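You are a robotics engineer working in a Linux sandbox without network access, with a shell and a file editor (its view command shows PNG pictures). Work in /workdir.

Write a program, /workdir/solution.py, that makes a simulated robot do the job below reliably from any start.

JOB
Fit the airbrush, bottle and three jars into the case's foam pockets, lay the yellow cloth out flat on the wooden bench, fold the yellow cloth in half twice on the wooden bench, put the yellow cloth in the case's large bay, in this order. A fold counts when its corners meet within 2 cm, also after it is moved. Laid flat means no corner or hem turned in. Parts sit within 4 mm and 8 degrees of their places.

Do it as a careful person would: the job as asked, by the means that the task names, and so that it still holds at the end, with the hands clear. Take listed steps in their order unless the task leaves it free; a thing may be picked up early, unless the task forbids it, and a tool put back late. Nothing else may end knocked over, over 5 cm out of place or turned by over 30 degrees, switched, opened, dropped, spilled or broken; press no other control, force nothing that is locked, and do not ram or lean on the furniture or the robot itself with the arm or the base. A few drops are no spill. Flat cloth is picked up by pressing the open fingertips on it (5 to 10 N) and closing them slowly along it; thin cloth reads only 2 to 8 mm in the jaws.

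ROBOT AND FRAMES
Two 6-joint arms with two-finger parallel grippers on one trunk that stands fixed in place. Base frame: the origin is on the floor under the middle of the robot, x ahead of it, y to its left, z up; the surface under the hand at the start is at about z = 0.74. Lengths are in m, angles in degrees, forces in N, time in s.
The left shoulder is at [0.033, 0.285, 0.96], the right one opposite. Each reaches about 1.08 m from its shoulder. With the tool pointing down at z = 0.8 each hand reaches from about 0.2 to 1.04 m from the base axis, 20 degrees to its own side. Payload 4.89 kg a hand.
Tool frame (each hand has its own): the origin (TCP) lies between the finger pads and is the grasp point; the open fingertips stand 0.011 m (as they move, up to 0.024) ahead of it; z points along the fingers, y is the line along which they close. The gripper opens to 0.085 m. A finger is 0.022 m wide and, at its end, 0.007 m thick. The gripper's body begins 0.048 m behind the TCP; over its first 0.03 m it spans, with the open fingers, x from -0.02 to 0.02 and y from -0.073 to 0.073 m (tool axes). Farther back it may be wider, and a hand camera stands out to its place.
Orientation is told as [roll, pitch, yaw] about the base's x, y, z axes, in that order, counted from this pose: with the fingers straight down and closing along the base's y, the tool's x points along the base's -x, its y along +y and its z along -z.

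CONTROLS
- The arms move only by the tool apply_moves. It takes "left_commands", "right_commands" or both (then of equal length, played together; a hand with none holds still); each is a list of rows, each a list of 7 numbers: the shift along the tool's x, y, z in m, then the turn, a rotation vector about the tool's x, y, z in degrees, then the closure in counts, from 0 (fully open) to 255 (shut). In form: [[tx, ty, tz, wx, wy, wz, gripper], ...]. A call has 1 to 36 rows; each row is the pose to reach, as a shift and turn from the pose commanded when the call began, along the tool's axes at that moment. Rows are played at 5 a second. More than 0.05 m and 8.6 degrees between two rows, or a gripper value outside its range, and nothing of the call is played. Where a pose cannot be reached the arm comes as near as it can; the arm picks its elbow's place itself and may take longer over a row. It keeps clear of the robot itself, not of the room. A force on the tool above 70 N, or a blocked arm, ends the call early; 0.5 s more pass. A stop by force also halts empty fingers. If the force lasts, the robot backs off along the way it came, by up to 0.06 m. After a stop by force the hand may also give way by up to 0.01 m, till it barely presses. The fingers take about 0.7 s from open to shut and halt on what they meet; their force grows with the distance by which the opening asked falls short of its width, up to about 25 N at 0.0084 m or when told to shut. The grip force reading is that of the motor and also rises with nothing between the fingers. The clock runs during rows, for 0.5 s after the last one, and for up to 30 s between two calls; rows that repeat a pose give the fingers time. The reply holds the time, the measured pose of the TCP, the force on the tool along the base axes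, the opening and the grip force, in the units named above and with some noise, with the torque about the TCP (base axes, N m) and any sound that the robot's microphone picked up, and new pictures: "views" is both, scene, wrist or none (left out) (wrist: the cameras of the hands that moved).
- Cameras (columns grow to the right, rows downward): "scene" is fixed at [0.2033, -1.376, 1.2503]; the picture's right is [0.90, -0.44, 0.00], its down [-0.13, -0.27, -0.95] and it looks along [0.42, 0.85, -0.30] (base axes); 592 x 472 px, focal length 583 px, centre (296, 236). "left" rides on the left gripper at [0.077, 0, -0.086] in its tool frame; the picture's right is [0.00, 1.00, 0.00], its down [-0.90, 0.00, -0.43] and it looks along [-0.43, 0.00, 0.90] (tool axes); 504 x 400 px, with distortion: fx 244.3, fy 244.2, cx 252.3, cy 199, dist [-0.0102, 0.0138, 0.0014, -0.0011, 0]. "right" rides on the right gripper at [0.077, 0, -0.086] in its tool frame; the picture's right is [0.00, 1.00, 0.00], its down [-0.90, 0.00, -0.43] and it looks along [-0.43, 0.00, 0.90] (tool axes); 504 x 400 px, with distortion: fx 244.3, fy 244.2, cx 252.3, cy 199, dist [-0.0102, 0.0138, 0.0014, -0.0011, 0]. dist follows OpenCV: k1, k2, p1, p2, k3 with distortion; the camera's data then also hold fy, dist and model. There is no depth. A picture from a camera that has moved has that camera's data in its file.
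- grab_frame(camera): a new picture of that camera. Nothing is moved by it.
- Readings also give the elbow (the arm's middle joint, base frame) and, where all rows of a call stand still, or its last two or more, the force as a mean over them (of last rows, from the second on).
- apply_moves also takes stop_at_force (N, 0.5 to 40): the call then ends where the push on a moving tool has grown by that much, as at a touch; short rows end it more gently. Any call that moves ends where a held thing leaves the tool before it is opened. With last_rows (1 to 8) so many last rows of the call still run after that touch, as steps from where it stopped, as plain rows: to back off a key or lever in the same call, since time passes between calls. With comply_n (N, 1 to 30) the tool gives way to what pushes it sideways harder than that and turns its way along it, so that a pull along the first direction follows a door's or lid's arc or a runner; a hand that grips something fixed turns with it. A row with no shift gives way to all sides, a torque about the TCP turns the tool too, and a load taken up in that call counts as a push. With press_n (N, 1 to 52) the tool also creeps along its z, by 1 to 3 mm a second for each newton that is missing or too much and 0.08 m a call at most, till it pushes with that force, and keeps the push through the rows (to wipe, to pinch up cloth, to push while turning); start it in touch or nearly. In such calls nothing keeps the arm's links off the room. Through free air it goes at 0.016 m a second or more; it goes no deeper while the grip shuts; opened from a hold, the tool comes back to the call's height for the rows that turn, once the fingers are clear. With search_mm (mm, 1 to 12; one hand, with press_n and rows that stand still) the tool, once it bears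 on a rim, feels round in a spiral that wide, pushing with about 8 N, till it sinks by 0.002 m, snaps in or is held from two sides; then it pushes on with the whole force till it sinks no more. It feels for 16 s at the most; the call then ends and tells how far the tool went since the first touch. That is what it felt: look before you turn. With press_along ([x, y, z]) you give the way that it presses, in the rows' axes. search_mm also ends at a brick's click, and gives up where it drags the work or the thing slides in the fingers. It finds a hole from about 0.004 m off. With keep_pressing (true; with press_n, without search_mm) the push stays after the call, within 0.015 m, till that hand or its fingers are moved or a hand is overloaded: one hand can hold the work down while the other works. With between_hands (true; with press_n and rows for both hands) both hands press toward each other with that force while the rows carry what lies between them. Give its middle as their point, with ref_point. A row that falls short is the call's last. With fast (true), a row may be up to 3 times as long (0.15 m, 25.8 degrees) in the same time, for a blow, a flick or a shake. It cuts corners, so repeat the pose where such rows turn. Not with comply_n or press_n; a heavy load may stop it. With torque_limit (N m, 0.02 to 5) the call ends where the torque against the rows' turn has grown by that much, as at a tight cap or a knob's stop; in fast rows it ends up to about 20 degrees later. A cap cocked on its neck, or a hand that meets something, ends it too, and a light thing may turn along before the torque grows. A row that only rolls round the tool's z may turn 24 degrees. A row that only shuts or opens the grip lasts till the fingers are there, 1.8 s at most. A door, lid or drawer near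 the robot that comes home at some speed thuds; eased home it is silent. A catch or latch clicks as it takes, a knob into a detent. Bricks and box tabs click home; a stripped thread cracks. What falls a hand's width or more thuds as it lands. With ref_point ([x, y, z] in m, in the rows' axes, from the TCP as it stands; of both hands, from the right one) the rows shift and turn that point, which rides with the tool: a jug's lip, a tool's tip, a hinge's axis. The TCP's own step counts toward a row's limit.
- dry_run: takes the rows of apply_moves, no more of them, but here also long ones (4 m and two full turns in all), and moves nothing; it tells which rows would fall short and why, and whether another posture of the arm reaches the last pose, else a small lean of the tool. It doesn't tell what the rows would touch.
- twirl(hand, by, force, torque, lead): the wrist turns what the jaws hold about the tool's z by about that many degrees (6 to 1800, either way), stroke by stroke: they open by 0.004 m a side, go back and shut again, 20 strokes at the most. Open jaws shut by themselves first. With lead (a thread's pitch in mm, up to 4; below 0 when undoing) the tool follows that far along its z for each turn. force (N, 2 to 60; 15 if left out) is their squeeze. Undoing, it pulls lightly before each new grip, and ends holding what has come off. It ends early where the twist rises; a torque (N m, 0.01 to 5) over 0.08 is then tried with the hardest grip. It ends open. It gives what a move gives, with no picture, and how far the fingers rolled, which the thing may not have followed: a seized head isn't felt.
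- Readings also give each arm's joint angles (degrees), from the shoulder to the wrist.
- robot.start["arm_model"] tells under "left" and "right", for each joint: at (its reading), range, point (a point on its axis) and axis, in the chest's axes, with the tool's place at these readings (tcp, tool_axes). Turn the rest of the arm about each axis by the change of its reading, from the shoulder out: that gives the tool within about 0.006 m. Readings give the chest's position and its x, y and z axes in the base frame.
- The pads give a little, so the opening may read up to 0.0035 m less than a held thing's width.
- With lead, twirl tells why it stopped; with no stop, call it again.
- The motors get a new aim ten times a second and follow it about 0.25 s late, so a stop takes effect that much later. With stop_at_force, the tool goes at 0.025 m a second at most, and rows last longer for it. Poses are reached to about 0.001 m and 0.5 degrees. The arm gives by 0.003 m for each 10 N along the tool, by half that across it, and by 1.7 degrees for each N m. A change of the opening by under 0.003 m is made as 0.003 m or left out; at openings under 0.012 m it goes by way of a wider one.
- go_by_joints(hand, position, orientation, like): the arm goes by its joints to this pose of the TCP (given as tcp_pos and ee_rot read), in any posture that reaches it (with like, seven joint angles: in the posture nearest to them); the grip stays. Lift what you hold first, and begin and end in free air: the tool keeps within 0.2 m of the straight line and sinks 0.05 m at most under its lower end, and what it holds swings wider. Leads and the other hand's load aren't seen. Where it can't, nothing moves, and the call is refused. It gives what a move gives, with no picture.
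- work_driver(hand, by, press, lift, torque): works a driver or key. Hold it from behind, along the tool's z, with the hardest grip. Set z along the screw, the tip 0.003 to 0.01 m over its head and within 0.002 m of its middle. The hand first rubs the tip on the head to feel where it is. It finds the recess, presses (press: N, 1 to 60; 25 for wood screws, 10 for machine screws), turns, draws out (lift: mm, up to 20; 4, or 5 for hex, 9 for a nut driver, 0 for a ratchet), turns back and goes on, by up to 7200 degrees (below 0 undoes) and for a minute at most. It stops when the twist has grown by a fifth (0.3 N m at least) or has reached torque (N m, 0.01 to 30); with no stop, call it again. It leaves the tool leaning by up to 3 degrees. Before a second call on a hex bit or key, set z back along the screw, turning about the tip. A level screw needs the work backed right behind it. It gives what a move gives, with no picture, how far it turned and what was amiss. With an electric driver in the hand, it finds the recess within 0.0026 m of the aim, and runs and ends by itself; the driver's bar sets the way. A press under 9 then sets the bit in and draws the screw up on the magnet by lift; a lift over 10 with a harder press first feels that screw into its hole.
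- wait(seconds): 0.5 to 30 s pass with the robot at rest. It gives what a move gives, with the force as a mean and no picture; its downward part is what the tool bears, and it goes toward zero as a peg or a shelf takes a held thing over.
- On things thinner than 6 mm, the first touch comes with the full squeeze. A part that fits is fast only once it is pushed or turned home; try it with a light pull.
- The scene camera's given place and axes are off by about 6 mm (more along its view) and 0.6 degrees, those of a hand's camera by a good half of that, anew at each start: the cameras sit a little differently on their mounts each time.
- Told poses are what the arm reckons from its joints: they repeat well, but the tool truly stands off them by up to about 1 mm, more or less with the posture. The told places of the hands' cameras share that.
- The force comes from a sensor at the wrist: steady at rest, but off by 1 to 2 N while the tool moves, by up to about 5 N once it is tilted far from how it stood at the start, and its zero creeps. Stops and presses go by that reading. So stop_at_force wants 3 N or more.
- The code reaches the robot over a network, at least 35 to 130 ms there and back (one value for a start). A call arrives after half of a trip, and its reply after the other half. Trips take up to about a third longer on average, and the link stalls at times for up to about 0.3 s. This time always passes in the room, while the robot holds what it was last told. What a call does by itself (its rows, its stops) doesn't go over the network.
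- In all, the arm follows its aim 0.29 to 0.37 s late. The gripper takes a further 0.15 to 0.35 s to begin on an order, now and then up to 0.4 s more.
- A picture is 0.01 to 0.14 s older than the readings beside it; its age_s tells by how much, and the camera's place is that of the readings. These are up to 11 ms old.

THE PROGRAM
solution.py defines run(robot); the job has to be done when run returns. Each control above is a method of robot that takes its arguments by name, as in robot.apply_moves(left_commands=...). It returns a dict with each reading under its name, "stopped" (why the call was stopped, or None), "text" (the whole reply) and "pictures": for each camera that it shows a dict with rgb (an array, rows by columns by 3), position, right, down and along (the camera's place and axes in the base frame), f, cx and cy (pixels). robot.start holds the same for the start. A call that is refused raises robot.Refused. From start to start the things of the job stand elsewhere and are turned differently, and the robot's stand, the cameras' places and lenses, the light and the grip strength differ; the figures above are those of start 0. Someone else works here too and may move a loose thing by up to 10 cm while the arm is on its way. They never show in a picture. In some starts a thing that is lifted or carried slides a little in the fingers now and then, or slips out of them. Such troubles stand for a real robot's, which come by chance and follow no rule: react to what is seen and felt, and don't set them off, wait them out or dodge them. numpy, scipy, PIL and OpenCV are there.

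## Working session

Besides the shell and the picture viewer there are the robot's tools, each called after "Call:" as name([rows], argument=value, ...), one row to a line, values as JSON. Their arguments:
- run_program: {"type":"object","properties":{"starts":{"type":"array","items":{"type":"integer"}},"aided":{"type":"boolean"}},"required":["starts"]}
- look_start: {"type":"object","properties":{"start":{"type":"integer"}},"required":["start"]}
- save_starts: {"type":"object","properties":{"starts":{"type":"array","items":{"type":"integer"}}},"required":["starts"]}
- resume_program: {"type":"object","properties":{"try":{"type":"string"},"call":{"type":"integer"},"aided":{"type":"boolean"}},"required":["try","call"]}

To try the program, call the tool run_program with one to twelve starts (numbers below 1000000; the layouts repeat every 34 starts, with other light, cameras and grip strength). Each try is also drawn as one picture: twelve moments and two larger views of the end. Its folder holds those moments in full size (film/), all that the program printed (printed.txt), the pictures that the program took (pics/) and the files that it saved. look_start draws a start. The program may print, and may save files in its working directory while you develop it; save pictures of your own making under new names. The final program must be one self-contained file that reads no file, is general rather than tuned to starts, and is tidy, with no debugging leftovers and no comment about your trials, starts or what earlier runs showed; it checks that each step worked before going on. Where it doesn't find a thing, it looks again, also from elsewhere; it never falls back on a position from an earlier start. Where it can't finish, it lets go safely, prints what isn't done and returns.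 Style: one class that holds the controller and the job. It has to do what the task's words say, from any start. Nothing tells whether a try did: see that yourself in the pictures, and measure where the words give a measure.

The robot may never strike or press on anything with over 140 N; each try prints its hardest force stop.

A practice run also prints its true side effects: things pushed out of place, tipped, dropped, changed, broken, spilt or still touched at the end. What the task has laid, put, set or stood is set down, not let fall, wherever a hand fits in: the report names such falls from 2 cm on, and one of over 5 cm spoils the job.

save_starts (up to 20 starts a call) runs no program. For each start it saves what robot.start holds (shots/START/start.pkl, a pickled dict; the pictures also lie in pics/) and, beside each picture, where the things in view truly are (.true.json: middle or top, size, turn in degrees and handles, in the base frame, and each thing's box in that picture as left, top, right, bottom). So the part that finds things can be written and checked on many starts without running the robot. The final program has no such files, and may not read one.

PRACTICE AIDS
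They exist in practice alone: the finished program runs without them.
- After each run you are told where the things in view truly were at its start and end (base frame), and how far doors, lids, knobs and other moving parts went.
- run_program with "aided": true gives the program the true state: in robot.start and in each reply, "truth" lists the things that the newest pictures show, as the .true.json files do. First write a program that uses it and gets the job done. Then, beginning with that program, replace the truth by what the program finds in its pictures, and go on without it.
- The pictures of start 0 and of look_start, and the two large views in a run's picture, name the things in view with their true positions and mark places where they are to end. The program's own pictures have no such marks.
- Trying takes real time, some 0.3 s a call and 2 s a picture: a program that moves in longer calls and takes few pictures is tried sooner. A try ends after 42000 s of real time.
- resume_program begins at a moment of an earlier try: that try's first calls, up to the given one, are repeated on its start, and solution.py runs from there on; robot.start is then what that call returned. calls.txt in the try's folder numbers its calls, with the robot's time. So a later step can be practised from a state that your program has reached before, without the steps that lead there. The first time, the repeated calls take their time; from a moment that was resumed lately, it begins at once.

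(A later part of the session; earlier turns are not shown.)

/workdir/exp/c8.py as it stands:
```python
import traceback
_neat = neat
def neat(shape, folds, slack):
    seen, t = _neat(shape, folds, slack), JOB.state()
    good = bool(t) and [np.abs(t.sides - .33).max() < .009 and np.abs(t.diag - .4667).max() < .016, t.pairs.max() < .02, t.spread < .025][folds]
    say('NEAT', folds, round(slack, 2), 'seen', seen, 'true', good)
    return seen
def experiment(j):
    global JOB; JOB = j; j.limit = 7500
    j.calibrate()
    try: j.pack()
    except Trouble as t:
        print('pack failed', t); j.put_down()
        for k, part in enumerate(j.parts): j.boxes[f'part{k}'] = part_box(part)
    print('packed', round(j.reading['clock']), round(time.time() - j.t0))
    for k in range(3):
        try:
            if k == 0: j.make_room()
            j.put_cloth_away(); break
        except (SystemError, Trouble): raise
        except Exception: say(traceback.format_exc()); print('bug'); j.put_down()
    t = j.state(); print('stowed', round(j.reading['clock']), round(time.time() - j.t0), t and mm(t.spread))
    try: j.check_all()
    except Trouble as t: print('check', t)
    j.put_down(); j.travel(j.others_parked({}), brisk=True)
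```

```bash
cd /workdir && cat src/50_pack.py
```

```text
    # ------------------------------------------------------------------ packing the parts

    def place_of(self, index):
        """A part as it would sit in one of the pockets."""
        kind, place = PLACES[index]
        p, R = placed(self.case, (place, np.eye(3)))
        return Record(kind=kind, p=p, R=R)

    def packed_parts(self):
        return [self.place_of(index) for index in self.packed]

    def stands_empty(self, index, views):
        """Whether a pocket's orange floor shows."""
        place = self.place_of(index)
        floor = at_height(place.p, self.top + POCKET_FLOOR) + (np.linspace(-0.05, 0.05, 21)[:, None] * place.R[:, 0] if index == 0 else 0.007 * RING)
        shares = [sample(tinted(view, "orange") * view.seen, project(view, floor)).mean() for view in views]
        return max(shares) > 0.35

    def sits(self, part, index):
        """Whether a part is where one of the pockets would hold it."""
        place, axis = self.place_of(index), 0 if part.kind is AIRBRUSH else 2
        off = middle_of(part) - middle_of(place)
        return (part.kind is place.kind and norm(off[:2]) < 0.0045 and -0.008 < off[2] < 0.006
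                and degrees_between(part.R[:, axis], place.R[:, axis]) < 7)

    def misfit(self, index, views):
        """The part that lies on a pocket without sitting in it; or None."""
        place = self.place_of(index)
        if place.kind is AIRBRUSH:
            starts = [(place.p + 0.007 * UP, place.R @ turn(toward(way), 9)) for way in range(0, 360, 90)]
            fits = [refine_part(AIRBRUSH, views, *start) for start in [(place.p, place.R)] + starts]
            part = max(fits, key=lambda fit: fit.score + 0.04 * (fit is fits[0]))
            if part.score > 0.55:
                return None if self.sits(part, index) else self.grounded(part, views)
        near = lambda p: outside(part_box(place), p) < 0.04
        return next((part for part in self.loose_parts(views, near) if outside(part_box(part), place.p) < 0.015), None)

    def loose_parts(self, views, wanted):
        """The parts that the views show outside the pockets."""
        on_bench = lambda p: self.bench.near < p[0] < self.bench.far and self.bench.right < p[1] < self.bench.left + 0.02
        on_foam = lambda p: outside(case_boxes(self.case)[1], p) < 0.02 and wanted(p)
        found = [Record(**{**vars(part), "kind": JAR}) for part in find_parts(JAR_ON_FOAM, views, self.top, on_foam) if part.score > 0.7]
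        found = distinct(found + [part for kind in KINDS for part in find_parts(kind, views, self.top, lambda p: on_bench(p) and wanted(p))])
        doubtful = lambda part: part.score < 0.7 and any(outside(part_box(other), middle_of(part)) < 0.008 for other in self.packed_parts())
        return [self.grounded(part, views) for part in found
                if not doubtful(part) and not any(self.sits(part, index) for index in range(len(PLACES)))]

    def ground(self, points, margin=0.0):
        """The height of what things rest on at the points."""
        under = [box for name, box in self.boxes.items() if name == "board"] + case_boxes(self.case)[:2]
        return np.max([np.where(outside(box, points) < margin, box.top, self.top) for box in under], axis=0)

    def grounded(self, part, views):
        """A part as it was found, put on what it rests on where it is about there; steady if it lies true on that."""
        kind, p, R = part.kind, part.p, part.R
        flat = kind is AIRBRUSH or lying(part)
        feet = p + np.array([[-0.04, 0, 0], [0.02, 0, 0]]) @ R.T if kind is AIRBRUSH else middle_of(part)[None]
        ground, tilt = self.ground(feet).max(), degrees_between(R[:, 2], UP)
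        over = middle_of(part)[2] - ground - (kind.radius if flat else kind.length / 2)
        steady = min(tilt, abs(tilt - 90)) < (20 if kind is AIRBRUSH else 8) and over < 0.005
        if steady:
            R = turn(UP, heading(R[:, 2])) @ turn([0, 1, 0], 90) if lying(part) else turn(UP, heading(R[:, 0]))
            p = middle_of(part) - over * UP - (kind is not AIRBRUSH) * kind.length / 2 * R[:, 2]
        return Record(kind=kind, p=p, R=R, score=part.score, views=views, steady=steady and self.ground(feet, -0.004).min() == ground)

    def search_parts(self, round_number):
        """Looks for the loose parts all over the bench; later rounds also look from nearer by and into the case."""
        views = self.survey()
        if self.case is None:
            raise Trouble("the case isn't to be seen")
        self.packed = {index for index in range(len(PLACES)) if not self.stands_empty(index, views)}
        if round_number:
            shift = 0.04 * (round_number % 3 - 1)
            views = self.sweep([(x + shift, left, left - 0.5) for x, left in itertools.product((0.36, 0.5, 0.64, 0.78), (0.5, 0.25))], 0.22)
        self.parts = self.loose_parts(views, lambda p: round_number > 0 or outside(self.boxes["case"], p) > 0)

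    def inspect(self, point):
        """Looks closely at a place and notes the parts round it; gives those."""
        top = max([box.top for box in map(part_box, self.parts) if outside(box, point) < 0.02], default=self.top)
        views = self.close_up(point, max(top + 0.065, self.top + 0.13))
        found = self.loose_parts(views, lambda p: norm((p - point)[:2]) < 0.13)
        self.parts = distinct(found + [part for part in self.parts if norm((middle_of(part) - point)[:2]) > 0.05])
        return [part for part in found if any(part is kept for kept in self.parts)]

    def obstacles(self, but):
        """Boxes for all that fingers must keep off, but for one part."""
        parts = [part for part in self.parts if part is not but] + self.packed_parts()
        at_home = but.kind is AIRBRUSH and norm((but.p - self.place_of(0).p)[:2]) < 0.008
        return ([box for name, box in self.boxes.items() if name == "board"] + [part_box(part) for part in parts],
                [] if at_home else case_boxes(self.case))

    def hand_room(self, hand, pose, opening, boxes):
        """Clearance of an arm and its fingers; height over a thing counts fourfold."""
        gap = min(self.room(hand, *pose), self.apart(self.others_parked({hand: pose})))
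        points = pose[0] + finger_points(opening) @ pose[1].T
        return min(gap, 4 * (points[:, 2].min() - self.top),
                   *(np.maximum(outside(box, points), 4 * (points[:, 2] - box.top)).min() for box in boxes))

    def bare(self, points):
        """How far points are from anything but bare wood."""
        return sample(self.bench.bare, ((np.asarray(points) - self.bench.grid[0, 0])[..., 1::-1]) / MAP_STEP)

    def grips_on(self, part):
        """Ways to take a part, the best first: the hand, its pose, the part's pose with it, and the fingers' slant to the part."""
        kind, axis = part.kind, part.R[:, 2]
        if kind is AIRBRUSH:
            choices = [(part.R, 0, behind, flip, 0) for behind in (0.0048, 0.0025) for flip in (0, 180)]
        elif lying(part):
            R = turn(UP, heading(axis)) @ turn([0, 1, 0], degrees_between(axis, UP))
            choices = [(R @ turn(UP, roll), slant, kind.radius * share, flip, min(abs(slant - 45), 25) + 2 * abs(roll))
                       for slant, share, flip, roll in itertools.product((45, 35, 55, 65, 90, 110), (0.5, 0.2), (0, 180), (0, 18, -18))]
            choices += [(R @ turn(UP, roll), 90, 0.003, flip, 80) for roll in (0, 15, -15, 30, -30) for flip in (90, -90) if kind is JAR]
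        else:
            R = turn(np.cross(UP, axis), degrees_between(axis, UP)) if axis[2] < 0.99 else np.eye(3)
            choices = [(R @ turn(UP, yaw), 0, 0.0, 0, 0) for yaw in range(0, 360, 15)]
            choices += [(R @ turn(UP, yaw), 25, 0.002, flip, 60) for yaw in range(0, 360, 30) for flip in (0, 180)]
        boxes, found = sum(self.obstacles(part), []), []
        for hand, (R, slant, behind, flip, cost) in itertools.product(HANDS, choices):
            axes = R @ turn([0, 1, 0], -slant) @ tool(yaw=flip)
            width, place = (kind.length, kind.length / 2 * UP) if flip % 180 else (2 * kind.radius, kind.grip_at)
            grip = backed((part.p + part.R @ place, axes), finger_reach(width) - behind)
            if self.room(hand, *grip) < -0.004:
                continue
            gap = min(self.hand_room(hand, backed(grip, back), width + 0.016, boxes) for back in (0, 0.035, 0.07))
            if gap > -0.004:
                roll = abs(self.posture(hand, *grip).joints[5])
                merit = min(gap, 0.009) + 0.6 * behind - 1e-4 * cost - 1e-5 * roll
                found.append((merit, Record(hand=hand, pose=grip, held=relative(grip, (part.p, R)), slant=slant, gap=gap, width=width)))
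        found = [grip for _, grip in sorted(found, key=lambda entry: -entry[0])]
        return [grip for grip in found if grip.gap > 0.003] or found

    @staticmethod
    def tool_for(held, pose):
        """The tool's pose that puts what it holds at a pose."""
        R = pose[1] @ held[1].T
        return pose[0] - R @ held[0], R

    def carry_way(self, kind, start, end):
        """Waypoints that carry a part just clear of what lies between two poses."""
        line = np.linspace(start[0], end[0], 20)
        boxes = [*self.boxes.values(), *([self.heap] if self.heap else []), *map(part_box, self.parts + self.packed_parts())]
        tops = [box.top for box in boxes if outside(box, line).min() < max(0.07, 0.7 * kind.length) and outside(box, start[0]) > -0.1]
        height = max(max(tops, default=self.top) + 0.015 + kind.hang, start[0][2] + 0.025, end[0][2] + 0.04)
        return [(at_height(p, height), R) for p, R in (start, end)]

    def can_carry(self, kind, hand, start, end):
        way = [start] + self.carry_way(kind, start, end)
        legs = self.between(hand, way[1], way[2])[0]
        rows = {hand: [legs(t) for t in np.linspace(0, 1, 12)], OTHER[hand]: [self.park(OTHER[hand])] * 12}
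        return self.leeway(rows) > 0.004

    def pocket_for(self, part, grips):
        """A grip and an empty pocket that the part can go to straight away, with its turn there; or None."""
        kind = part.kind
        if lying(part) or not part.steady:
            return None
        yaws = (0,) if kind is AIRBRUSH else (0, 180, 20, -20, 160, -160)
        for grip, index, yaw in itertools.product(grips, range(len(PLACES)), yaws):
            if PLACES[index][0] is kind and index not in self.packed and not grip.slant:
                place = self.place_of(index)
                end = self.tool_for(grip.held, (place.p, place.R @ turn(UP, yaw)))
                if (self.hand_room(grip.hand, end, grip.width + 0.012, self.obstacles(part)[0]) > 0.004
                        and self.room(grip.hand, *lifted(end, 0.12), margin=6.0) > 0.01 and self.can_carry(kind, grip.hand, grip.pose, end)):
                    return grip, index, yaw
        return None

    def spot_for(self, part, grips):
        """A grip, and the part's pose on bare wood that both hands reach: standing if it can be stood. Or None."""
        kind, grid = part.kind, self.bench_grid(0.02)
        grid = grid[self.within_reach("left", grid, 0.36, 0.86) & self.within_reach("right", grid, 0.36, 0.86)]
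        boxes = sum(self.obstacles(part), [])
        for grip in [grip for grip in grips if grip.slant < 90][:5] + [grip for grip in grips if grip.slant >= 90][:5]:
            goals = []
            for yaw in range(0, 360, 30):
                R = turn(UP, yaw) @ turn([0, 1, 0], 90 * (grip.slant >= 90))
                height = kind.radius if kind is AIRBRUSH or grip.slant >= 90 else 0.0
                ends = np.array([-0.065, 0, 0.065])[:, None] * R[:, 0] if kind is AIRBRUSH else np.array([0, kind.length])[:, None] * R[:, 2]
                under = grid[:, None] + np.vstack([ends, -0.06 * (R @ grip.held[1].T)[:, 2]])
                gap = np.min([self.bare(under) + 0.02 * (np.arange(len(ends) + 1) == len(ends))] + [outside(box, under) for box in boxes], axis=(0, 2))
                merit = np.minimum(gap, 0.075) - 0.03 * np.linalg.norm(grid[:, :2] - [0.55, 0], axis=1) - 0.02 * R[0, 2]
                goals += [(merit[k], (grid[k] + height * UP, R)) for k in np.argsort(-merit)[:24:2] if gap[k] > kind.radius + 0.012]
            for _, goal in sorted(goals, key=lambda entry: -entry[0])[:80]:
                end = self.tool_for(grip.held, goal)
                if (min(self.hand_room(grip.hand, backed(end, back), grip.width + 0.016, boxes) for back in (0, 0.05)) > 0.008
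                        and self.can_carry(kind, grip.hand, grip.pose, end)):
                    return grip, goal
        return None

    def take(self, part, grip):
        """Closes the jaws on a part, if it is still where it was."""
        kind, hand, self.held_width = part.kind, grip.hand, grip.width
        self.come({hand: backed(grip.pose, 0.07)}, grip.width + 0.016 + np.clip(2 * grip.gap - 0.012, 0, 0.008))
        view = add_marks(self.look(hand))
        seen = refine_part(kind, part.views + [view], part.p, part.R)
        if part_scores(kind, [view], seen.p[None], seen.R)[0] < 0.3:
            raise Trouble(f"the {kind.name} has moved")
        p = grip.pose[0] + (middle_of(seen) - middle_of(part)) * [1, 1, 0]
        if not self.go(hand, p, speed=0.025, stop_at_force=6) and norm(self.pose(hand)[0] - p) > 0.004:
            self.move({hand: [backed(self.pose(hand), 0.06)]}, speed=0.06)
            raise Trouble(f"the fingers met something on the way to the {kind.name}")
        self.jaws([hand], 0.0, rows=3)
        self.jaws([hand], 0.0)
        if not self.holds(hand):
            self.let_go(hand)
            raise Trouble(f"the jaws missed the {kind.name}")

    def holds(self, hand):
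        return -0.007 < self.opening(hand) - self.held_width < 0.004

    def let_go(self, hand):
        self.jaws([hand], max(self.opening(hand), self.held_width) + 0.013, rows=3)
        self.rest()
        self.move({hand: [backed(self.pose(hand), 0.065)]}, speed=0.08)

    def bring(self, hand, kind, end):
        """Carries a held part till the tool is over a pose, and looks."""
        if not self.move({hand: self.carry_way(kind, self.pose(hand), end)}, speed=0.15, turn_speed=36) or not self.holds(hand):
            raise Trouble(f"the {kind.name} was lost on the way")
        return self.look(hand)

    def lower(self, hand, end):
        """Lowers the tool toward a pose, feeling its way over the last stretch; gives how far short it stopped."""
        if self.move({hand: [(at_height(end[0], self.pose(hand)[0][2]), end[1]), lifted(end, 0.022)]}, speed=0.06, turn_speed=20):
            self.move({hand: [lifted(end, -0.006)]}, speed=0.01, stop_at_force=5)
        return self.pose(hand)[0][2] - end[0][2]

    def set_down(self, part, grip, goal):
        """Sets a held part down on bare wood; False where something is in the way there."""
        end = self.tool_for(grip.held, goal)
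        view = self.bring(grip.hand, part.kind, end)
        held = Record(kind=part.kind, p=goal[0] + self.pose(grip.hand)[0] - end[0], R=goal[1])
        hide(view, [body + way for body in part_bodies(held) for way in (0.008 * RING[::6] - 0.005 * UP)])
        pixels = project(view, at_height(goal[0], self.top) + (part.kind.radius + 0.008) * RING)
        seen = sample(view.seen, pixels) > 0.99
        if (sample(tinted(view, "wood") ** 0.3, pixels)[seen] < 0.3).sum() > 4:
            return False
        if self.lower(grip.hand, end) > 0.015:
            return False
        self.let_go(grip.hand)
        self.parts.append(Record(kind=part.kind, p=goal[0], R=goal[1], score=1.0))
        return True

    def fit_in(self, part, grip, index, yaw):
        """Puts a held part into a pocket; False where it doesn't go in."""
        hand, kind = grip.hand, part.kind
        end = lambda: self.tool_for(grip.held, (self.place_of(index).p, self.case[1] @ turn(UP, yaw)))
        for _ in range(2):
            view = self.bring(hand, kind, end())
            p, R = placed(self.pose(hand), grip.held)
            if not self.check_case([view], [Record(kind=kind, p=p, R=R)]):
                return False
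            short = self.lower(hand, end())
            if 0.003 < short < 0.02 and self.holds(hand):
                self.play({hand: [self.pose(hand)] * 3}, press_n=8, search_mm=4)
            if self.pose(hand)[0][2] - end()[0][2] < 0.005 or not self.holds(hand):
                self.let_go(hand)
                return True
        return False

    def check_pockets(self, indices):
        """Looks whether some pockets hold their parts as they should, and takes out a part that sits badly."""
        places = [self.place_of(index) for index in indices]
        views = [add_marks(view) for view in self.close_up(np.mean([place.p for place in places], axis=0), self.top + CLEAR_HEIGHT)]
        if not self.check_case(views):
            raise Trouble("the case has moved")
        self.packed -= {index for index in indices if self.stands_empty(index, views)}
        for index in self.packed & set(indices):
            part = self.misfit(index, views)
            if part:
                self.packed.discard(index)
                self.advance(part)
                return False
        return self.packed.issuperset(indices)

    def advance(self, part):
        """Takes a part one step on: into its pocket, or else to where it is better to be had. False if it is hemmed in."""
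        grips = self.grips_on(part)
        plan = self.pocket_for(part, grips) or self.spot_for(part, grips)
        if not plan:
            return False
        grip, into_pocket = plan[0], len(plan) == 3
        self.take(part, grip)
        self.parts = [other for other in self.parts if other is not part]
        origin = self.pose(grip.hand)
        if not (self.fit_in if into_pocket else self.set_down)(part, *plan):
            self.bring(grip.hand, part.kind, origin)
            self.lower(grip.hand, origin)
            self.let_go(grip.hand)
            raise Trouble(f"the {part.kind.name} couldn't be put where it was to go")
        if into_pocket:
            self.packed.add(plan[1])
            self.check_pockets([plan[1]])
        return True

    def pack(self):
        """Fits all parts into their pockets."""
        searches, put_off, stale = 0, [], True
        for _ in range(PACK_STEPS):
            missing = [kind for index, (kind, _) in enumerate(PLACES) if index not in self.packed]
            due = [part for kind in missing for part in sorted(self.parts, key=lambda part: -part.score) if part.kind is kind]
            try:
                if stale or (missing and not due):
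                    if searches > 4:
                        break
                    searches, stale = searches + 1, False
                    self.search_parts(searches - 1)
                elif not missing:
                    if self.check_pockets(range(len(PLACES))):
                        return
                else:
                    part = min(due, key=lambda part: sum(norm(middle_of(part) - p) < 0.03 for p in put_off) - (part.score == 1))
                    put_off.append(middle_of(part))
                    found = [new for new in self.inspect(put_off[-1]) if new.kind is part.kind and norm((middle_of(new) - put_off[-1])[:2]) < 0.05]
                    if found and self.advance(found[0]):
                        searches, put_off = 0, []
                    stale = not found and part.score > 0.6
            except Trouble as trouble:
                print("trying again:", trouble)
                self.put_down()
                stale = True
        raise Trouble("not every part is in its pocket")
```

```bash
cd /workdir && grep -n "^PRINT\|^TAKE\|^TOOK\|^LOWER\|^SITS\|^EMPTY\|^SEARCH\|sound\|heard" runs/025_start42/dev.txt | grep -v TOOKTIP | cut -c1-230 | head -110; for s in runs/025_start*; do echo -n "${s: -2}:$(grep -m1 'PRINT packed' $s/dev.txt | cut -d' ' -f3)/$(grep -c '^TAKE' $s/dev.txt) "; done
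```

```text
18:EMPTY 0
19:EMPTY 1
20:EMPTY 2
21:EMPTY 3
22:EMPTY 4
23:SEARCH 0 ['jar 0.88 at [0.442 0.455 0.771] tilt 0 err [0.  0.2 0. ] true tilt 0', 'airbrush 0.83 at [0.329 0.317 0.755] tilt 0 err [ 0.2 -0.1  2. ] true tilt 11', 'jar 0.80 at [0.533 0.528 0.756] tilt 90 err [ 0.5 -1.1  0. ] tr
30:TAKE airbrush 0.75 at [0.331 0.318 0.755] tilt 0 err [1.8 1.3 2. ] true tilt 11 left slant 0 gap 0.011
38:TOOK 0.0132
40:PRINT trying again: the airbrush was lost on the way
52:EMPTY 0
53:EMPTY 1
54:EMPTY 2
55:EMPTY 3
56:EMPTY 4
81:SEARCH 1 ['jar 0.89 at [0.442 0.455 0.771] tilt 0 err [ 0.1 -0.   0. ] true tilt 0', 'jar 0.87 at [0.533 0.528 0.756] tilt 90 err [ 0.3 -0.9  0. ] true tilt 90', 'bottle 0.82 at [0.561 0.374 0.79 ] tilt 0 err [ 0.8 -0.5  0. ] t
87:TAKE bottle 0.86 at [0.561 0.375 0.79 ] tilt 0 err [ 0.7 -0.2  0. ] true tilt 0 left slant 0 gap 0.078
94:TOOK 0.0376
100:LOWER -0.6 [ 0.6 -0.4  0.7]
109:SITS 1 None
116:TAKE airbrush 0.83 at [0.334 0.308 0.755] tilt 0 err [0.7 0.1 1. ] true tilt 11 left slant 0 gap 0.011
124:TOOK 0.0132
129:LOWER -0.2 [ 0.3 -0.2 -0.6]
139:TAKE airbrush 0.81 at [0.661 0.01  0.747] tilt 0 err [ 1.4 -0.4  0. ] true tilt 2 right slant 0 gap 0.011
147:TOOK 0.0128
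153:LOWER -1.6 [ 0.2  0.8 -0.3]
162:SITS 0 None
169:TAKE jar 0.80 at [0.442 0.456 0.771] tilt 0 err [-0.1  0.5  0. ] true tilt 0 left slant 0 gap 0.051
177:TOOK 0.0317
183:LOWER 2.2 [ 0.9 -0.4  1.1]
192:SITS 2 None
199:TAKE jar 0.88 at [0.534 0.529 0.756] tilt 90 err [1.1 0.  0. ] true tilt 90 left slant 110 gap 0.025
207:TOOK 0.0312
209:PRINT trying again: the jar was lost on the way
221:EMPTY 3
222:EMPTY 4
223:SEARCH 0 ['jar 0.78 at [0.588 0.218 0.756] tilt 90 err [-0.5  0.6  0. ] true tilt 90', 'jar 0.65 at [0.542 0.237 0.756] tilt 90 err [ 0.9 -0.2  0. ] true tilt 90']
230:TAKE jar 0.85 at [0.589 0.218 0.756] tilt 90 err [0.6 0.8 0. ] true tilt 90 left slant 90 gap 0.026
238:TOOK 0.046
243:LOWER 1.4 [ 0.  -0.6  1.2]
253:TAKE jar 0.82 at [0.659 0.045 0.756] tilt 90 err [2.  0.2 0. ] true tilt 90 right slant 45 gap 0.015
261:TOOK 0.0317
266:LOWER -0.6 [-0.4 -0.9 -0.4]
276:TAKE jar 0.70 at [0.64  0.029 0.763] tilt 0 err [-0.  -0.5  0. ] true tilt 0 right slant 0 gap 0.064
286:PRINT trying again: the jaws missed the jar
298:EMPTY 3
299:EMPTY 4
300:SEARCH 0 ['jar 0.68 at [0.541 0.237 0.756] tilt 90 err [-0.3  0.1  0. ] true tilt 90', 'jar 0.68 at [0.677 0.084 0.763] tilt 0 err [3.  0.2 0. ] true tilt 0']
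307:TAKE jar 0.83 at [0.542 0.237 0.756] tilt 90 err [0.6 0.2 0. ] true tilt 90 left slant 45 gap 0.015
315:TOOK 0.0312
317:PRINT trying again: the jar was lost on the way
332:EMPTY 3
333:EMPTY 4
358:SEARCH 1 ['jar 0.75 at [0.676 0.085 0.763] tilt 0 err [1.9 0.5 0. ] true tilt 0']
365:TAKE jar 0.71 at [0.674 0.084 0.763] tilt 0 err [0.4 0.1 0. ] true tilt 0 right slant 0 gap 0.075
373:TOOK 0.0317
379:LOWER -1.4 [ 0.2  0.1 -0.8]
388:SITS 3 None
399:EMPTY 4
400:SEARCH 0 []
411:EMPTY 4
436:SEARCH 1 []
447:EMPTY 4
472:SEARCH 2 []
483:EMPTY 4
508:SEARCH 3 []
519:EMPTY 4
544:SEARCH 4 []
545:PRINT pack failed not every part is in its pocket
546:PRINT packed 1020 2477
863:PRINT ERR SystemError('real time is up')
21:389/7 35:593/11 36:646/12 39:315/5 41:445/8 42:1020/11 43:451/8 44:860/15 47:601/11 48:548/10 50:526/9 56:687/11 
```

```bash
cd /workdir; ls; wc -l src/* exp/r3.py exp/c8.py dev.py 2>/dev/null; ls runs | tail -5
```

```text
exp
pics
runs
shots
solution.py
src
start0
tools
v
   155 src/00_head.py
    41 src/05_camera.py
   105 src/06_colour.py
    81 src/07_edges.py
   109 src/08_things.py
   224 src/09_parts.py
   158 src/09_shape.py
    27 src/10_class.py
    98 src/20_arm.py
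   161 src/30_motion.py
   109 src/40_look.py
   323 src/50_pack.py
    61 src/60_space.py
   134 src/70_air.py
   190 src/75_lay.py
   287 src/80_cloth.py
   155 src/dev.py
   121 exp/r3.py
    25 exp/c8.py
  2564 total
035_start41
036_start41
037_start41
038_start41
039_start41
```

```bash
cd /workdir; cat src/00_head.py; cat src/75_lay.py
```

```text
"""Packs an airbrush kit into its case, then spreads, folds and stows the yellow cloth."""
import functools
import itertools
from types import SimpleNamespace as Record

import cv2
import numpy as np
from scipy import ndimage, optimize
from scipy.spatial.transform import Rotation

HANDS = ("left", "right")
OTHER = {"left": "right", "right": "left"}
UP = np.array([0.0, 0.0, 1.0])
TOOL_DOWN = np.diag([-1.0, 1.0, -1.0])
FULL_OPENING = 0.0853
CAMERA_PLACE = np.array([0.077, 0.0, -0.086])
HAND_BALLS = np.array([[0.08, 0, -0.095, 0.032], [0.05, 0, -0.125, 0.03], [0, 0.045, -0.06, 0.028],
                       [0, -0.045, -0.06, 0.028], [0, 0.035, -0.01, 0.022], [0, -0.035, -0.01, 0.022],
                       [0, 0, 0.005, 0.02]])
FINGER_REACH = 0.0238
CLEAR_HEIGHT = 0.15
# Straight pieces of the open gripper's outline as its own camera sees it: one half, tool axes, mm.
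GRIPPER_EDGES = np.array([[9.1, -43.1, 9.0, 9.2, -47.8, 9.1], [-10.9, -42.4, -25.7, -10.9, -42.5, 8.4],
                          [-9.1, -42.9, 11.0, 5.4, -42.8, 11.0], [-11.0, -45.4, -27.0, -11.0, -42.3, -27.0],
                          [17.2, -21.7, -58.7, 17.1, -29.1, -50.1], [11.0, -7.2, -49.7, 10.9, -13.6, -49.6],
                          [10.9, -0.6, -51.6, 10.6, -6.0, -50.0], [7.7, -55.1, -9.7, 7.7, -55.1, -24.6],
                          [8.4, -58.4, -32.6, 7.9, -65.3, -34.6]]).reshape(-1, 2, 3) / 1000

BENCH_SIZE = (0.79, 1.19)
BOARD_SIZE = (0.2, 0.24, 0.008)
MAP_STEP, SHAPE_STEP = 0.004, 0.0015
SURVEY_STOPS, SURVEY_HEIGHT = [(0.4, 0.36, -0.16), (0.56, 0.3, -0.24), (0.72, 0.36, -0.16)], 0.33

# The case in its own axes: the origin under its middle, the large bay toward +y.
CASE_SIZE = (0.2386, 0.3426, 0.0315)
BAY_MIDDLE, BAY_SIZE = np.array([0.0, 0.066, 0.004]), (0.232, 0.204)
FOAM_TOP, POCKET_FLOOR = 0.0245, 0.0135
ROUND_POCKETS = [(0.0838, -0.0677, 0.0199), (0.0239, -0.0657, 0.0164), (-0.0319, -0.0657, 0.0164), (-0.0877, -0.0657, 0.0164)]
AIRBRUSH_POCKET = np.array([
    (-81.7, -138), (-81.7, -121.2), (-52.7, -121.2), (-52.7, -95.8), (-33.1, -95.8), (-33.1, -121.2), (-18.6, -121.2),
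    (-18.6, -111.4), (-7, -111.4), (-7, -121.2), (3.1, -121.2), (3.1, -103.7), (30.8, -103.7), (30.8, -121.2),
    (71.8, -121.2), (71.8, -138), (30.8, -138), (30.8, -155.5), (3.1, -155.5), (3.1, -138), (-3, -138), (-3, -163.5),
    (-22.9, -163.5), (-22.9, -138)]) / 1000

CASE_SHARE = 0.32
PACK_STEPS = 26

CLOTH_SIDE = 0.33
HANG_HEIGHT = 0.52
HOLDS_CLOTH = 0.0007
CLOTH_STEPS, STRICT_STEPS = 36, 16
PINCH = 0.05
HEM_IN, SIDE_IN, FOLD_IN = 0.014, 0.016, 0.022
# Scooping up the edge of folded cloth: how far in the inner finger pins it, the jaws' opening, how high that finger stands
# over the outer one, the greatest lean, the push, and the least opening at which the jaws hold all layers.
TWO_LAYERS = Record(inset=0.036, opening=0.044, thick=0.002, lean=8, force=10, held=0.0037)
FOUR_LAYERS = Record(inset=0.064, opening=0.074, thick=0.0033, lean=7, force=11, held=0.0055)
LAYING_LEAN = 25
MOST_PUSH = 0.038


class Trouble(Exception):
    """A step that can't be done."""


def unit(v):
    v = np.asarray(v, float)
    return v / max(np.linalg.norm(v), 1e-12)


def norm(v):
    return float(np.linalg.norm(v))


def wrap(degrees):
    return (degrees + 180.0) % 360.0 - 180.0


def turn(axis, degrees):
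    return Rotation.from_rotvec(unit(axis) * degrees, degrees=True).as_matrix()


def tool(roll=0.0, pitch=0.0, yaw=0.0):
    """Tool axes (as columns) for an orientation as the robot tells it."""
    return Rotation.from_euler("xyz", [roll, pitch, yaw], degrees=True).as_matrix() @ TOOL_DOWN


def heading(v):
    return float(np.degrees(np.arctan2(v[1], v[0])))


def upright(R):
    return tool(yaw=heading(-R[:, 0]))


def toward(degrees):
    return np.array([np.cos(np.radians(degrees)), np.sin(np.radians(degrees)), 0.0])


def at_height(p, z):
    return np.array([p[0], p[1], z], float)


def finger_reach(opening):
    """How far the fingertips stand ahead of the TCP."""
    return float(np.interp(opening, [0, 0.02, 0.04, 0.055, 0.07, FULL_OPENING], [FINGER_REACH, 0.0237, 0.0225, 0.0202, 0.0165, 0.011]))


def angle_about(axis, a, b):
    """Angle from a to b round the axis."""
    a, b = a - axis * (a @ axis), b - axis * (b @ axis)
    return float(np.degrees(np.arctan2(axis @ np.cross(a, b), a @ b)))


def gap_between(balls, others):
    return float(np.min(np.linalg.norm(balls[:, None, :3] - others[None, :, :3], axis=2) - balls[:, 3:] - others[:, 3]))


def box_at(middle, yaw, size, top, rounding=0.0):
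    return Record(middle=at_height(middle, 0), yaw=yaw, half=np.array(size[:2]) / 2 - rounding, top=top, rounding=rounding)


def outside(box, points):
    """Level distance of points from an upright box, below zero inside it."""
    local = np.abs((np.asarray(points)[..., :2] - box.middle[:2]) @ turn(UP, box.yaw)[:2, :2]) - box.half
    return np.linalg.norm(np.maximum(local, 0), axis=-1) + np.minimum(local.max(axis=-1), 0) - box.rounding


def placed(frame, pose):
    """A pose that is given in a frame's axes, in the axes that the frame is given in."""
    return frame[0] + frame[1] @ pose[0], frame[1] @ pose[1]


def relative(frame, pose):
    return frame[1].T @ (pose[0] - frame[0]), frame[1].T @ pose[1]


def backed(pose, distance):
    """A tool pose, drawn back along the fingers."""
    return pose[0] - distance * pose[1][:, 2], pose[1]


def lifted(pose, height):
    return pose[0] + height * UP, pose[1]


def per_hand(steps):
    """Each hand's list of poses, from steps that have a pose for every hand."""
    return {hand: [step[hand] for step in steps] for hand in steps[0]}


def degrees_between(a, b):
    return float(np.degrees(np.arccos(np.clip(unit(a) @ unit(b), -1, 1))))


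    # ------------------------------------------------------------------ pinching and laying

    def footing(self, place, R, opening):
        """The pose in which jaws that come down at a place meet something, and how far a fingertip is off the ground then."""
        swept = [(x, y, finger_reach(opening)) for x in (-0.011, 0, 0.011) for y in np.linspace(-opening / 2, opening / 2, 11)]
        points = at_height(place, 0) + np.vstack([finger_points(opening), swept]) @ R.T
        boxes = [box for name, box in self.boxes.items() if name not in ("case", "shirt")] + case_boxes(self.case)
        z = max(self.top - points[:, 2].min(), *((box.top - points[:, 2])[outside(box, points) < 0.003].max(initial=0) for box in boxes))
        fingertips = place + np.outer([1, -1], R[:, 1]) * (opening + 0.007) / 2
        return (at_height(place, z), R), z - finger_reach(opening) - self.ground(fingertips).min()

    def grip_choices(self, places, opening, uneven=0.001):
        """Poses for hands that close along given directions at given places, the roomiest first."""
        found = []
        for flips in itertools.product((-90, 90), repeat=len(places)):
            feet = {hand: self.footing(p, tool(yaw=heading(closing) + flip), opening) for (hand, (p, closing)), flip in zip(places.items(), flips)}
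            if all(off < uneven for _, off in feet.values()):
                grips = {hand: pose for hand, (pose, _) in feet.items()}
                between = self.apart(self.others_parked(grips))
                if min(between, *(self.room(hand, *lifted(grips[hand], z), margin=2.0) for hand in grips for z in (0, 0.13))) > 0.004:
                    roll = sum(max(abs(self.posture(hand, *grips[hand]).joints[5]) - 100, 0) for hand in grips)
                    found.append((min(between, 0.1) - 0.001 * roll, grips))
        return [grips for _, grips in sorted(found, key=lambda entry: -entry[0])]

    def stands(self, places, out, opening):
        """Ways for the hands to stand with one pad at each place and the other farther out; each as places and upright axes."""
        return [{hand: (places[hand], R) for hand, (_, R) in grips.items()}
                for grips in self.grip_choices({hand: (p + opening / 2 * out, out) for hand, p in places.items()}, opening)]

    def edge_poses(self, stands, out, height, lean, opening=0.0):
        """The poses of hands that lean toward out, their inner pads' ends so high over their stands."""
        return {hand: on_edge(at_height(p, self.ground(p) + height), R, out, lean, opening) for hand, (p, R) in stands.items()}

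    def press(self, hands, force):
        self.play({hand: [self.pose(hand)] * 6 for hand in hands}, press_n=force)

    def touch_down(self, grips, opening, force):
        """Sets open fingertips on the cloth."""
        self.come({hand: lifted(pose, 0.025) for hand, pose in grips.items()}, opening)
        self.move({hand: [lifted(pose, 0.006)] for hand, pose in grips.items()}, speed=0.025, stop_at_force=6)
        self.press(grips, force)

    def rub(self, shifts, openings, force, rows):
        """Takes the jaws from one opening to another and each hand along by its shift, with the fingertips pressed down all the while."""
        shares = np.clip(np.arange(rows + 2) / rows, 0, 1)
        widths = np.interp(shares, [0, 1], openings)
        ways = [(t, finger_reach(openings[0]) - finger_reach(width)) for t, width in zip(shares, widths)]
        self.play({hand: [backed((self.pose(hand)[0] + t * shift, self.pose(hand)[1]), -sink) for t, sink in ways[:1] + ways[:-1]]
                   for hand, shift in shifts.items()}, {hand: [self.counts(width) for width in widths] for hand in shifts}, press_n=force)

    def pinch(self, grips, opening, force=8):
        """Pinches the lying cloth and lifts it a little; False where a hand has got none."""
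        self.touch_down(grips, opening, force)
        self.rub(dict.fromkeys(grips, 0.0), (opening, 0.0), force, 10)
        self.shift(list(grips), 0.025 * UP, speed=0.06)
        return all(HOLDS_CLOTH < self.opening(hand) < 0.014 for hand in grips)

    def scoop(self, stands, out, layers):
        """One finger pins the folded cloth while the other comes in along the bench under its edge; False where layers are left behind."""
        widths = np.interp(np.arange(12), [0, 10], [layers.opening, 0])
        leans = np.minimum(np.degrees(np.arcsin(layers.thick / (widths + 0.007))), layers.lean)
        steps = [self.edge_poses(stands, out, layers.thick, lean, width) for lean, width in zip(leans, widths)]
        self.touch_down(steps[0], layers.opening, layers.force)
        self.play({hand: [(step[hand][0] + self.pose(hand)[0] - steps[0][hand][0], step[hand][1]) for step in steps[:1] + steps[:-1]] for hand in stands},
                  {hand: [self.counts(width) for width in widths] for hand in stands}, press_n=layers.force)
        self.shift(list(stands), 0.02 * UP, speed=0.06)
        return min(map(self.opening, stands)) > layers.held

    def iron(self, stands, out, layers):
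        """One finger pins the cloth while the other strokes it flat toward its edge."""
        wide = min(layers.opening + 0.018, 0.082)
        self.touch_down(self.edge_poses(stands, out, 0.004, 0), 0.0, 6)
        self.rub(dict.fromkeys(stands, wide / 2 * out), (0.0, wide), 6, 8)
        self.rise(stands)

    def unscoop(self, stands, out, layers):
        """Undoes a scoop that went wrong."""
        self.through([self.edge_poses(stands, out, 0.011, LAYING_LEAN)], speed=0.05)
        self.release(stands, out, 0.05)
        self.iron(moved(stands, -0.014 * out), out, layers)

    def land(self, hands, back=0.0):
        """Lowers shut fingers onto the cloth that they hold, moving back over the last of the way."""
        ways = {}
        for hand in hands:
            p, R = self.pose(hand)
            z = self.ground(p, 0.012) + FINGER_REACH + 0.005
            ways[hand] = [(at_height(p, min(p[2], z + 0.026)), R), (at_height(p + back, z), R)]
        self.move(ways, speed=0.05)

    def unpinch(self, hands):
        """Undoes a pinch that went wrong."""
        self.land(hands)
        self.press(hands, 5)
        self.rub(dict.fromkeys(hands, 0.0), (0.0, PINCH), 5, 4)
        self.rise(hands)

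    def smooth_out(self, out):
        """Sets the held hem down and strokes it toward out, so that it isn't left turned in."""
        self.land(HANDS, -0.025 * out)
        self.press(HANDS, 6)
        self.rub(dict.fromkeys(HANDS, 0.076 * out), (0.0, 0.062), 6, 11)
        self.rise(HANDS)

    def release(self, hands, out, opening=0.044):
        """Lets the laid cloth go, the hands moving toward out so that the fingers behind don't rub over it."""
        share = np.linspace(0, 1, 5)[[1, 2, 3, 4, 4]]
        self.play({hand: [(self.pose(hand)[0] + t * opening / 2 * out, self.pose(hand)[1]) for t in share] for hand in hands},
                  {hand: [self.counts(min(1.5 * t, 1) * opening) for t in share] for hand in hands})
        self.move({hand: leaving(self.pose(hand), self.top) for hand in hands}, speed=0.15)

    def with_release(self, steps, out):
        """Both hands' poses through steps that lay cloth down, and through letting it go."""
        ends = moved(steps[-1], 0.025 * out)
        steps = [*steps, ends, *({hand: leaving(pose, self.top)[k] for hand, pose in ends.items()} for k in (0, 1))]
        return per_hand([self.others_parked(step) for step in steps])

    @staticmethod
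    def in_frame(poses, facing):
        """Poses as seen from their middle, looking in a direction."""
        frame, middle = turn(UP, facing), np.mean([p for p, _ in poses.values()], axis=0)
        return {hand: (frame.T @ (p - middle) * [1, 1, 0], frame.T @ R) for hand, (p, R) in poses.items()}

    def drag_way(self, lay):
        """Waypoints that lay down cloth hanging so deep under the fingers, trailing as they move out to their end."""
        frame, depth, touch = turn(UP, lay.out), lay.depth, lay.depth + FINGER_REACH
        steps = [(-depth - lay.slide, touch + 0.03, lay.lean), (-depth - lay.slide + 0.005, touch + 0.012, lay.lean),
                 (-depth, touch - 0.02, lay.lean), (-0.02, lay.height + 0.008, 0), (0.0, lay.height, 0)]
        return {hand: [(at_height(lay.end + frame @ (p + [x, 0, 0]), self.ground(lay.end + frame @ p, 0.015) + z),
                        frame @ turn([0, 1, 0], lean) @ R) for x, z, lean in steps] for hand, (p, R) in lay.hold.items()}

    def lays(self, holds, outline, depth, final=True, slide=0.07, height=0.032, course=0, enough=0.04):
        """Ways to lay the cloth down, the best first: those that have enough room round it, near the robot's middle and on course.

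        Each way to hold it gives the hands' poses and the heading in which it may be dragged from them. The outline is
        seen from the hands' middle, looking that way. Unless the lay is final, the cloth may lie on the board."""
        grid, found = self.bench_grid(0.0125), []
        off_all, off_tall, off_tall_on_way = self.free_map(), self.free_map(0.02), self.free_map(0.02, edge=False)
        for (grips, facing), out in itertools.product(holds, range(-180, 180, 10)):
            hold, frame, ends = self.in_frame(grips, facing), turn(UP, out), grid
            if abs(wrap(out - facing)) > 125 or (len(hold) == 2 and unit(frame @ hold["left"][0])[1] < -0.01):
                continue
            for hand, (p, _) in hold.items():
                ends = ends[self.within_reach(hand, ends + frame @ (p + [0.05, 0, 0]), 0.31, 0.9)
                            & self.within_reach(hand, ends + frame @ (p - [depth + slide, 0, 0]), 0.3, 0.92)]
            lying = ends[:, None] + outline @ frame.T
            clear = off_all(lying).min(axis=1)
            gap = np.minimum(clear if final else off_tall(lying).min(axis=1), off_tall_on_way(lying - slide * toward(out)).min(axis=1) + 0.03)
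            merit = (np.minimum(gap, enough) + 0.1 * np.minimum(clear, 2 * enough) - 0.008 * abs(np.sin(np.radians(out - course)))
                     - 4e-5 * abs(wrap(out - facing)) - 0.03 * np.linalg.norm(lying.mean(axis=1)[:, :2] - [0.58, 0], axis=1))
            found += [(merit[k] - 1e-4 * lean, Record(grips=grips, hold=hold, end=ends[k], out=out, swing=wrap(out - facing), gap=gap[k], depth=depth,
                                                      slide=slide, height=height, lean=lean))
                      for k in np.argsort(-merit)[:15:3] for lean in (0, 22)]
        return [lay for _, lay in sorted(found, key=lambda entry: -entry[0])[:400]]

    def can_lay(self, lay):
        rows = {hand: [lifted(lay.grips[hand], 0.03), *points, lifted((points[-1][0] + 0.05 * toward(lay.out), points[-1][1]), 0.12)]
                for hand, points in self.drag_way(lay).items()}
        return self.leeway({hand: rows.get(hand, [self.park(hand)] * 7) for hand in HANDS}) > 0.006

    def plan_spread(self, holds, depth):
        """Where to lay the cloth out by two corners, with room to stroke its hem forward and to tug it back."""
        return next(filter(self.can_lay, self.lays(holds, oblong(depth + 0.04, depth + 0.15, CLOTH_SIDE), depth, slide=0.05, height=0.07)), None)

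    def carry_to(self, goals):
        """Carries the cloth to where the hands are at their goals, turning two hands as one."""
        if len(goals) == 1:
            return self.move({hand: [goal] for hand, goal in goals.items()}, speed=0.13, turn_speed=30)
        start = {hand: self.pose(hand) for hand in HANDS}
        middles = [(poses["left"][0] + poses["right"][0]) / 2 for poses in (start, goals)]
        lines = [poses["left"][0] - poses["right"][0] for poses in (start, goals)]
        swing = wrap(heading(lines[1]) - heading(lines[0]))
        ways = {hand: Rotation.from_matrix(start[hand][1].T @ turn(UP, -swing) @ goals[hand][1]).as_rotvec() for hand in HANDS}
        targets = {hand: [] for hand in HANDS}
        for t in np.linspace(0, 1, 2 + int(abs(swing) / 15))[1:]:
            line = toward(heading(lines[0]) + t * swing) * (norm(lines[0]) + t * (norm(lines[1]) - norm(lines[0])))
            for hand in HANDS:
                targets[hand].append((middles[0] + t * (middles[1] - middles[0]) + self.side(hand) * line / 2,
                                      turn(UP, t * swing) @ start[hand][1] @ Rotation.from_rotvec(t * ways[hand]).as_matrix()))
        return self.move(targets, speed=0.16, turn_speed=34)

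    def drag(self, lay):
        """Lays the hanging cloth down."""
        points = self.drag_way(lay)
        self.carry_to({hand: way[0] for hand, way in points.items()})
        self.cloth_at = lay.end - lay.depth / 2 * toward(lay.out)
        self.keep_hold(points)
        self.move({hand: way[1:] for hand, way in points.items()}, speed=0.11)
        self.keep_hold(points)
```

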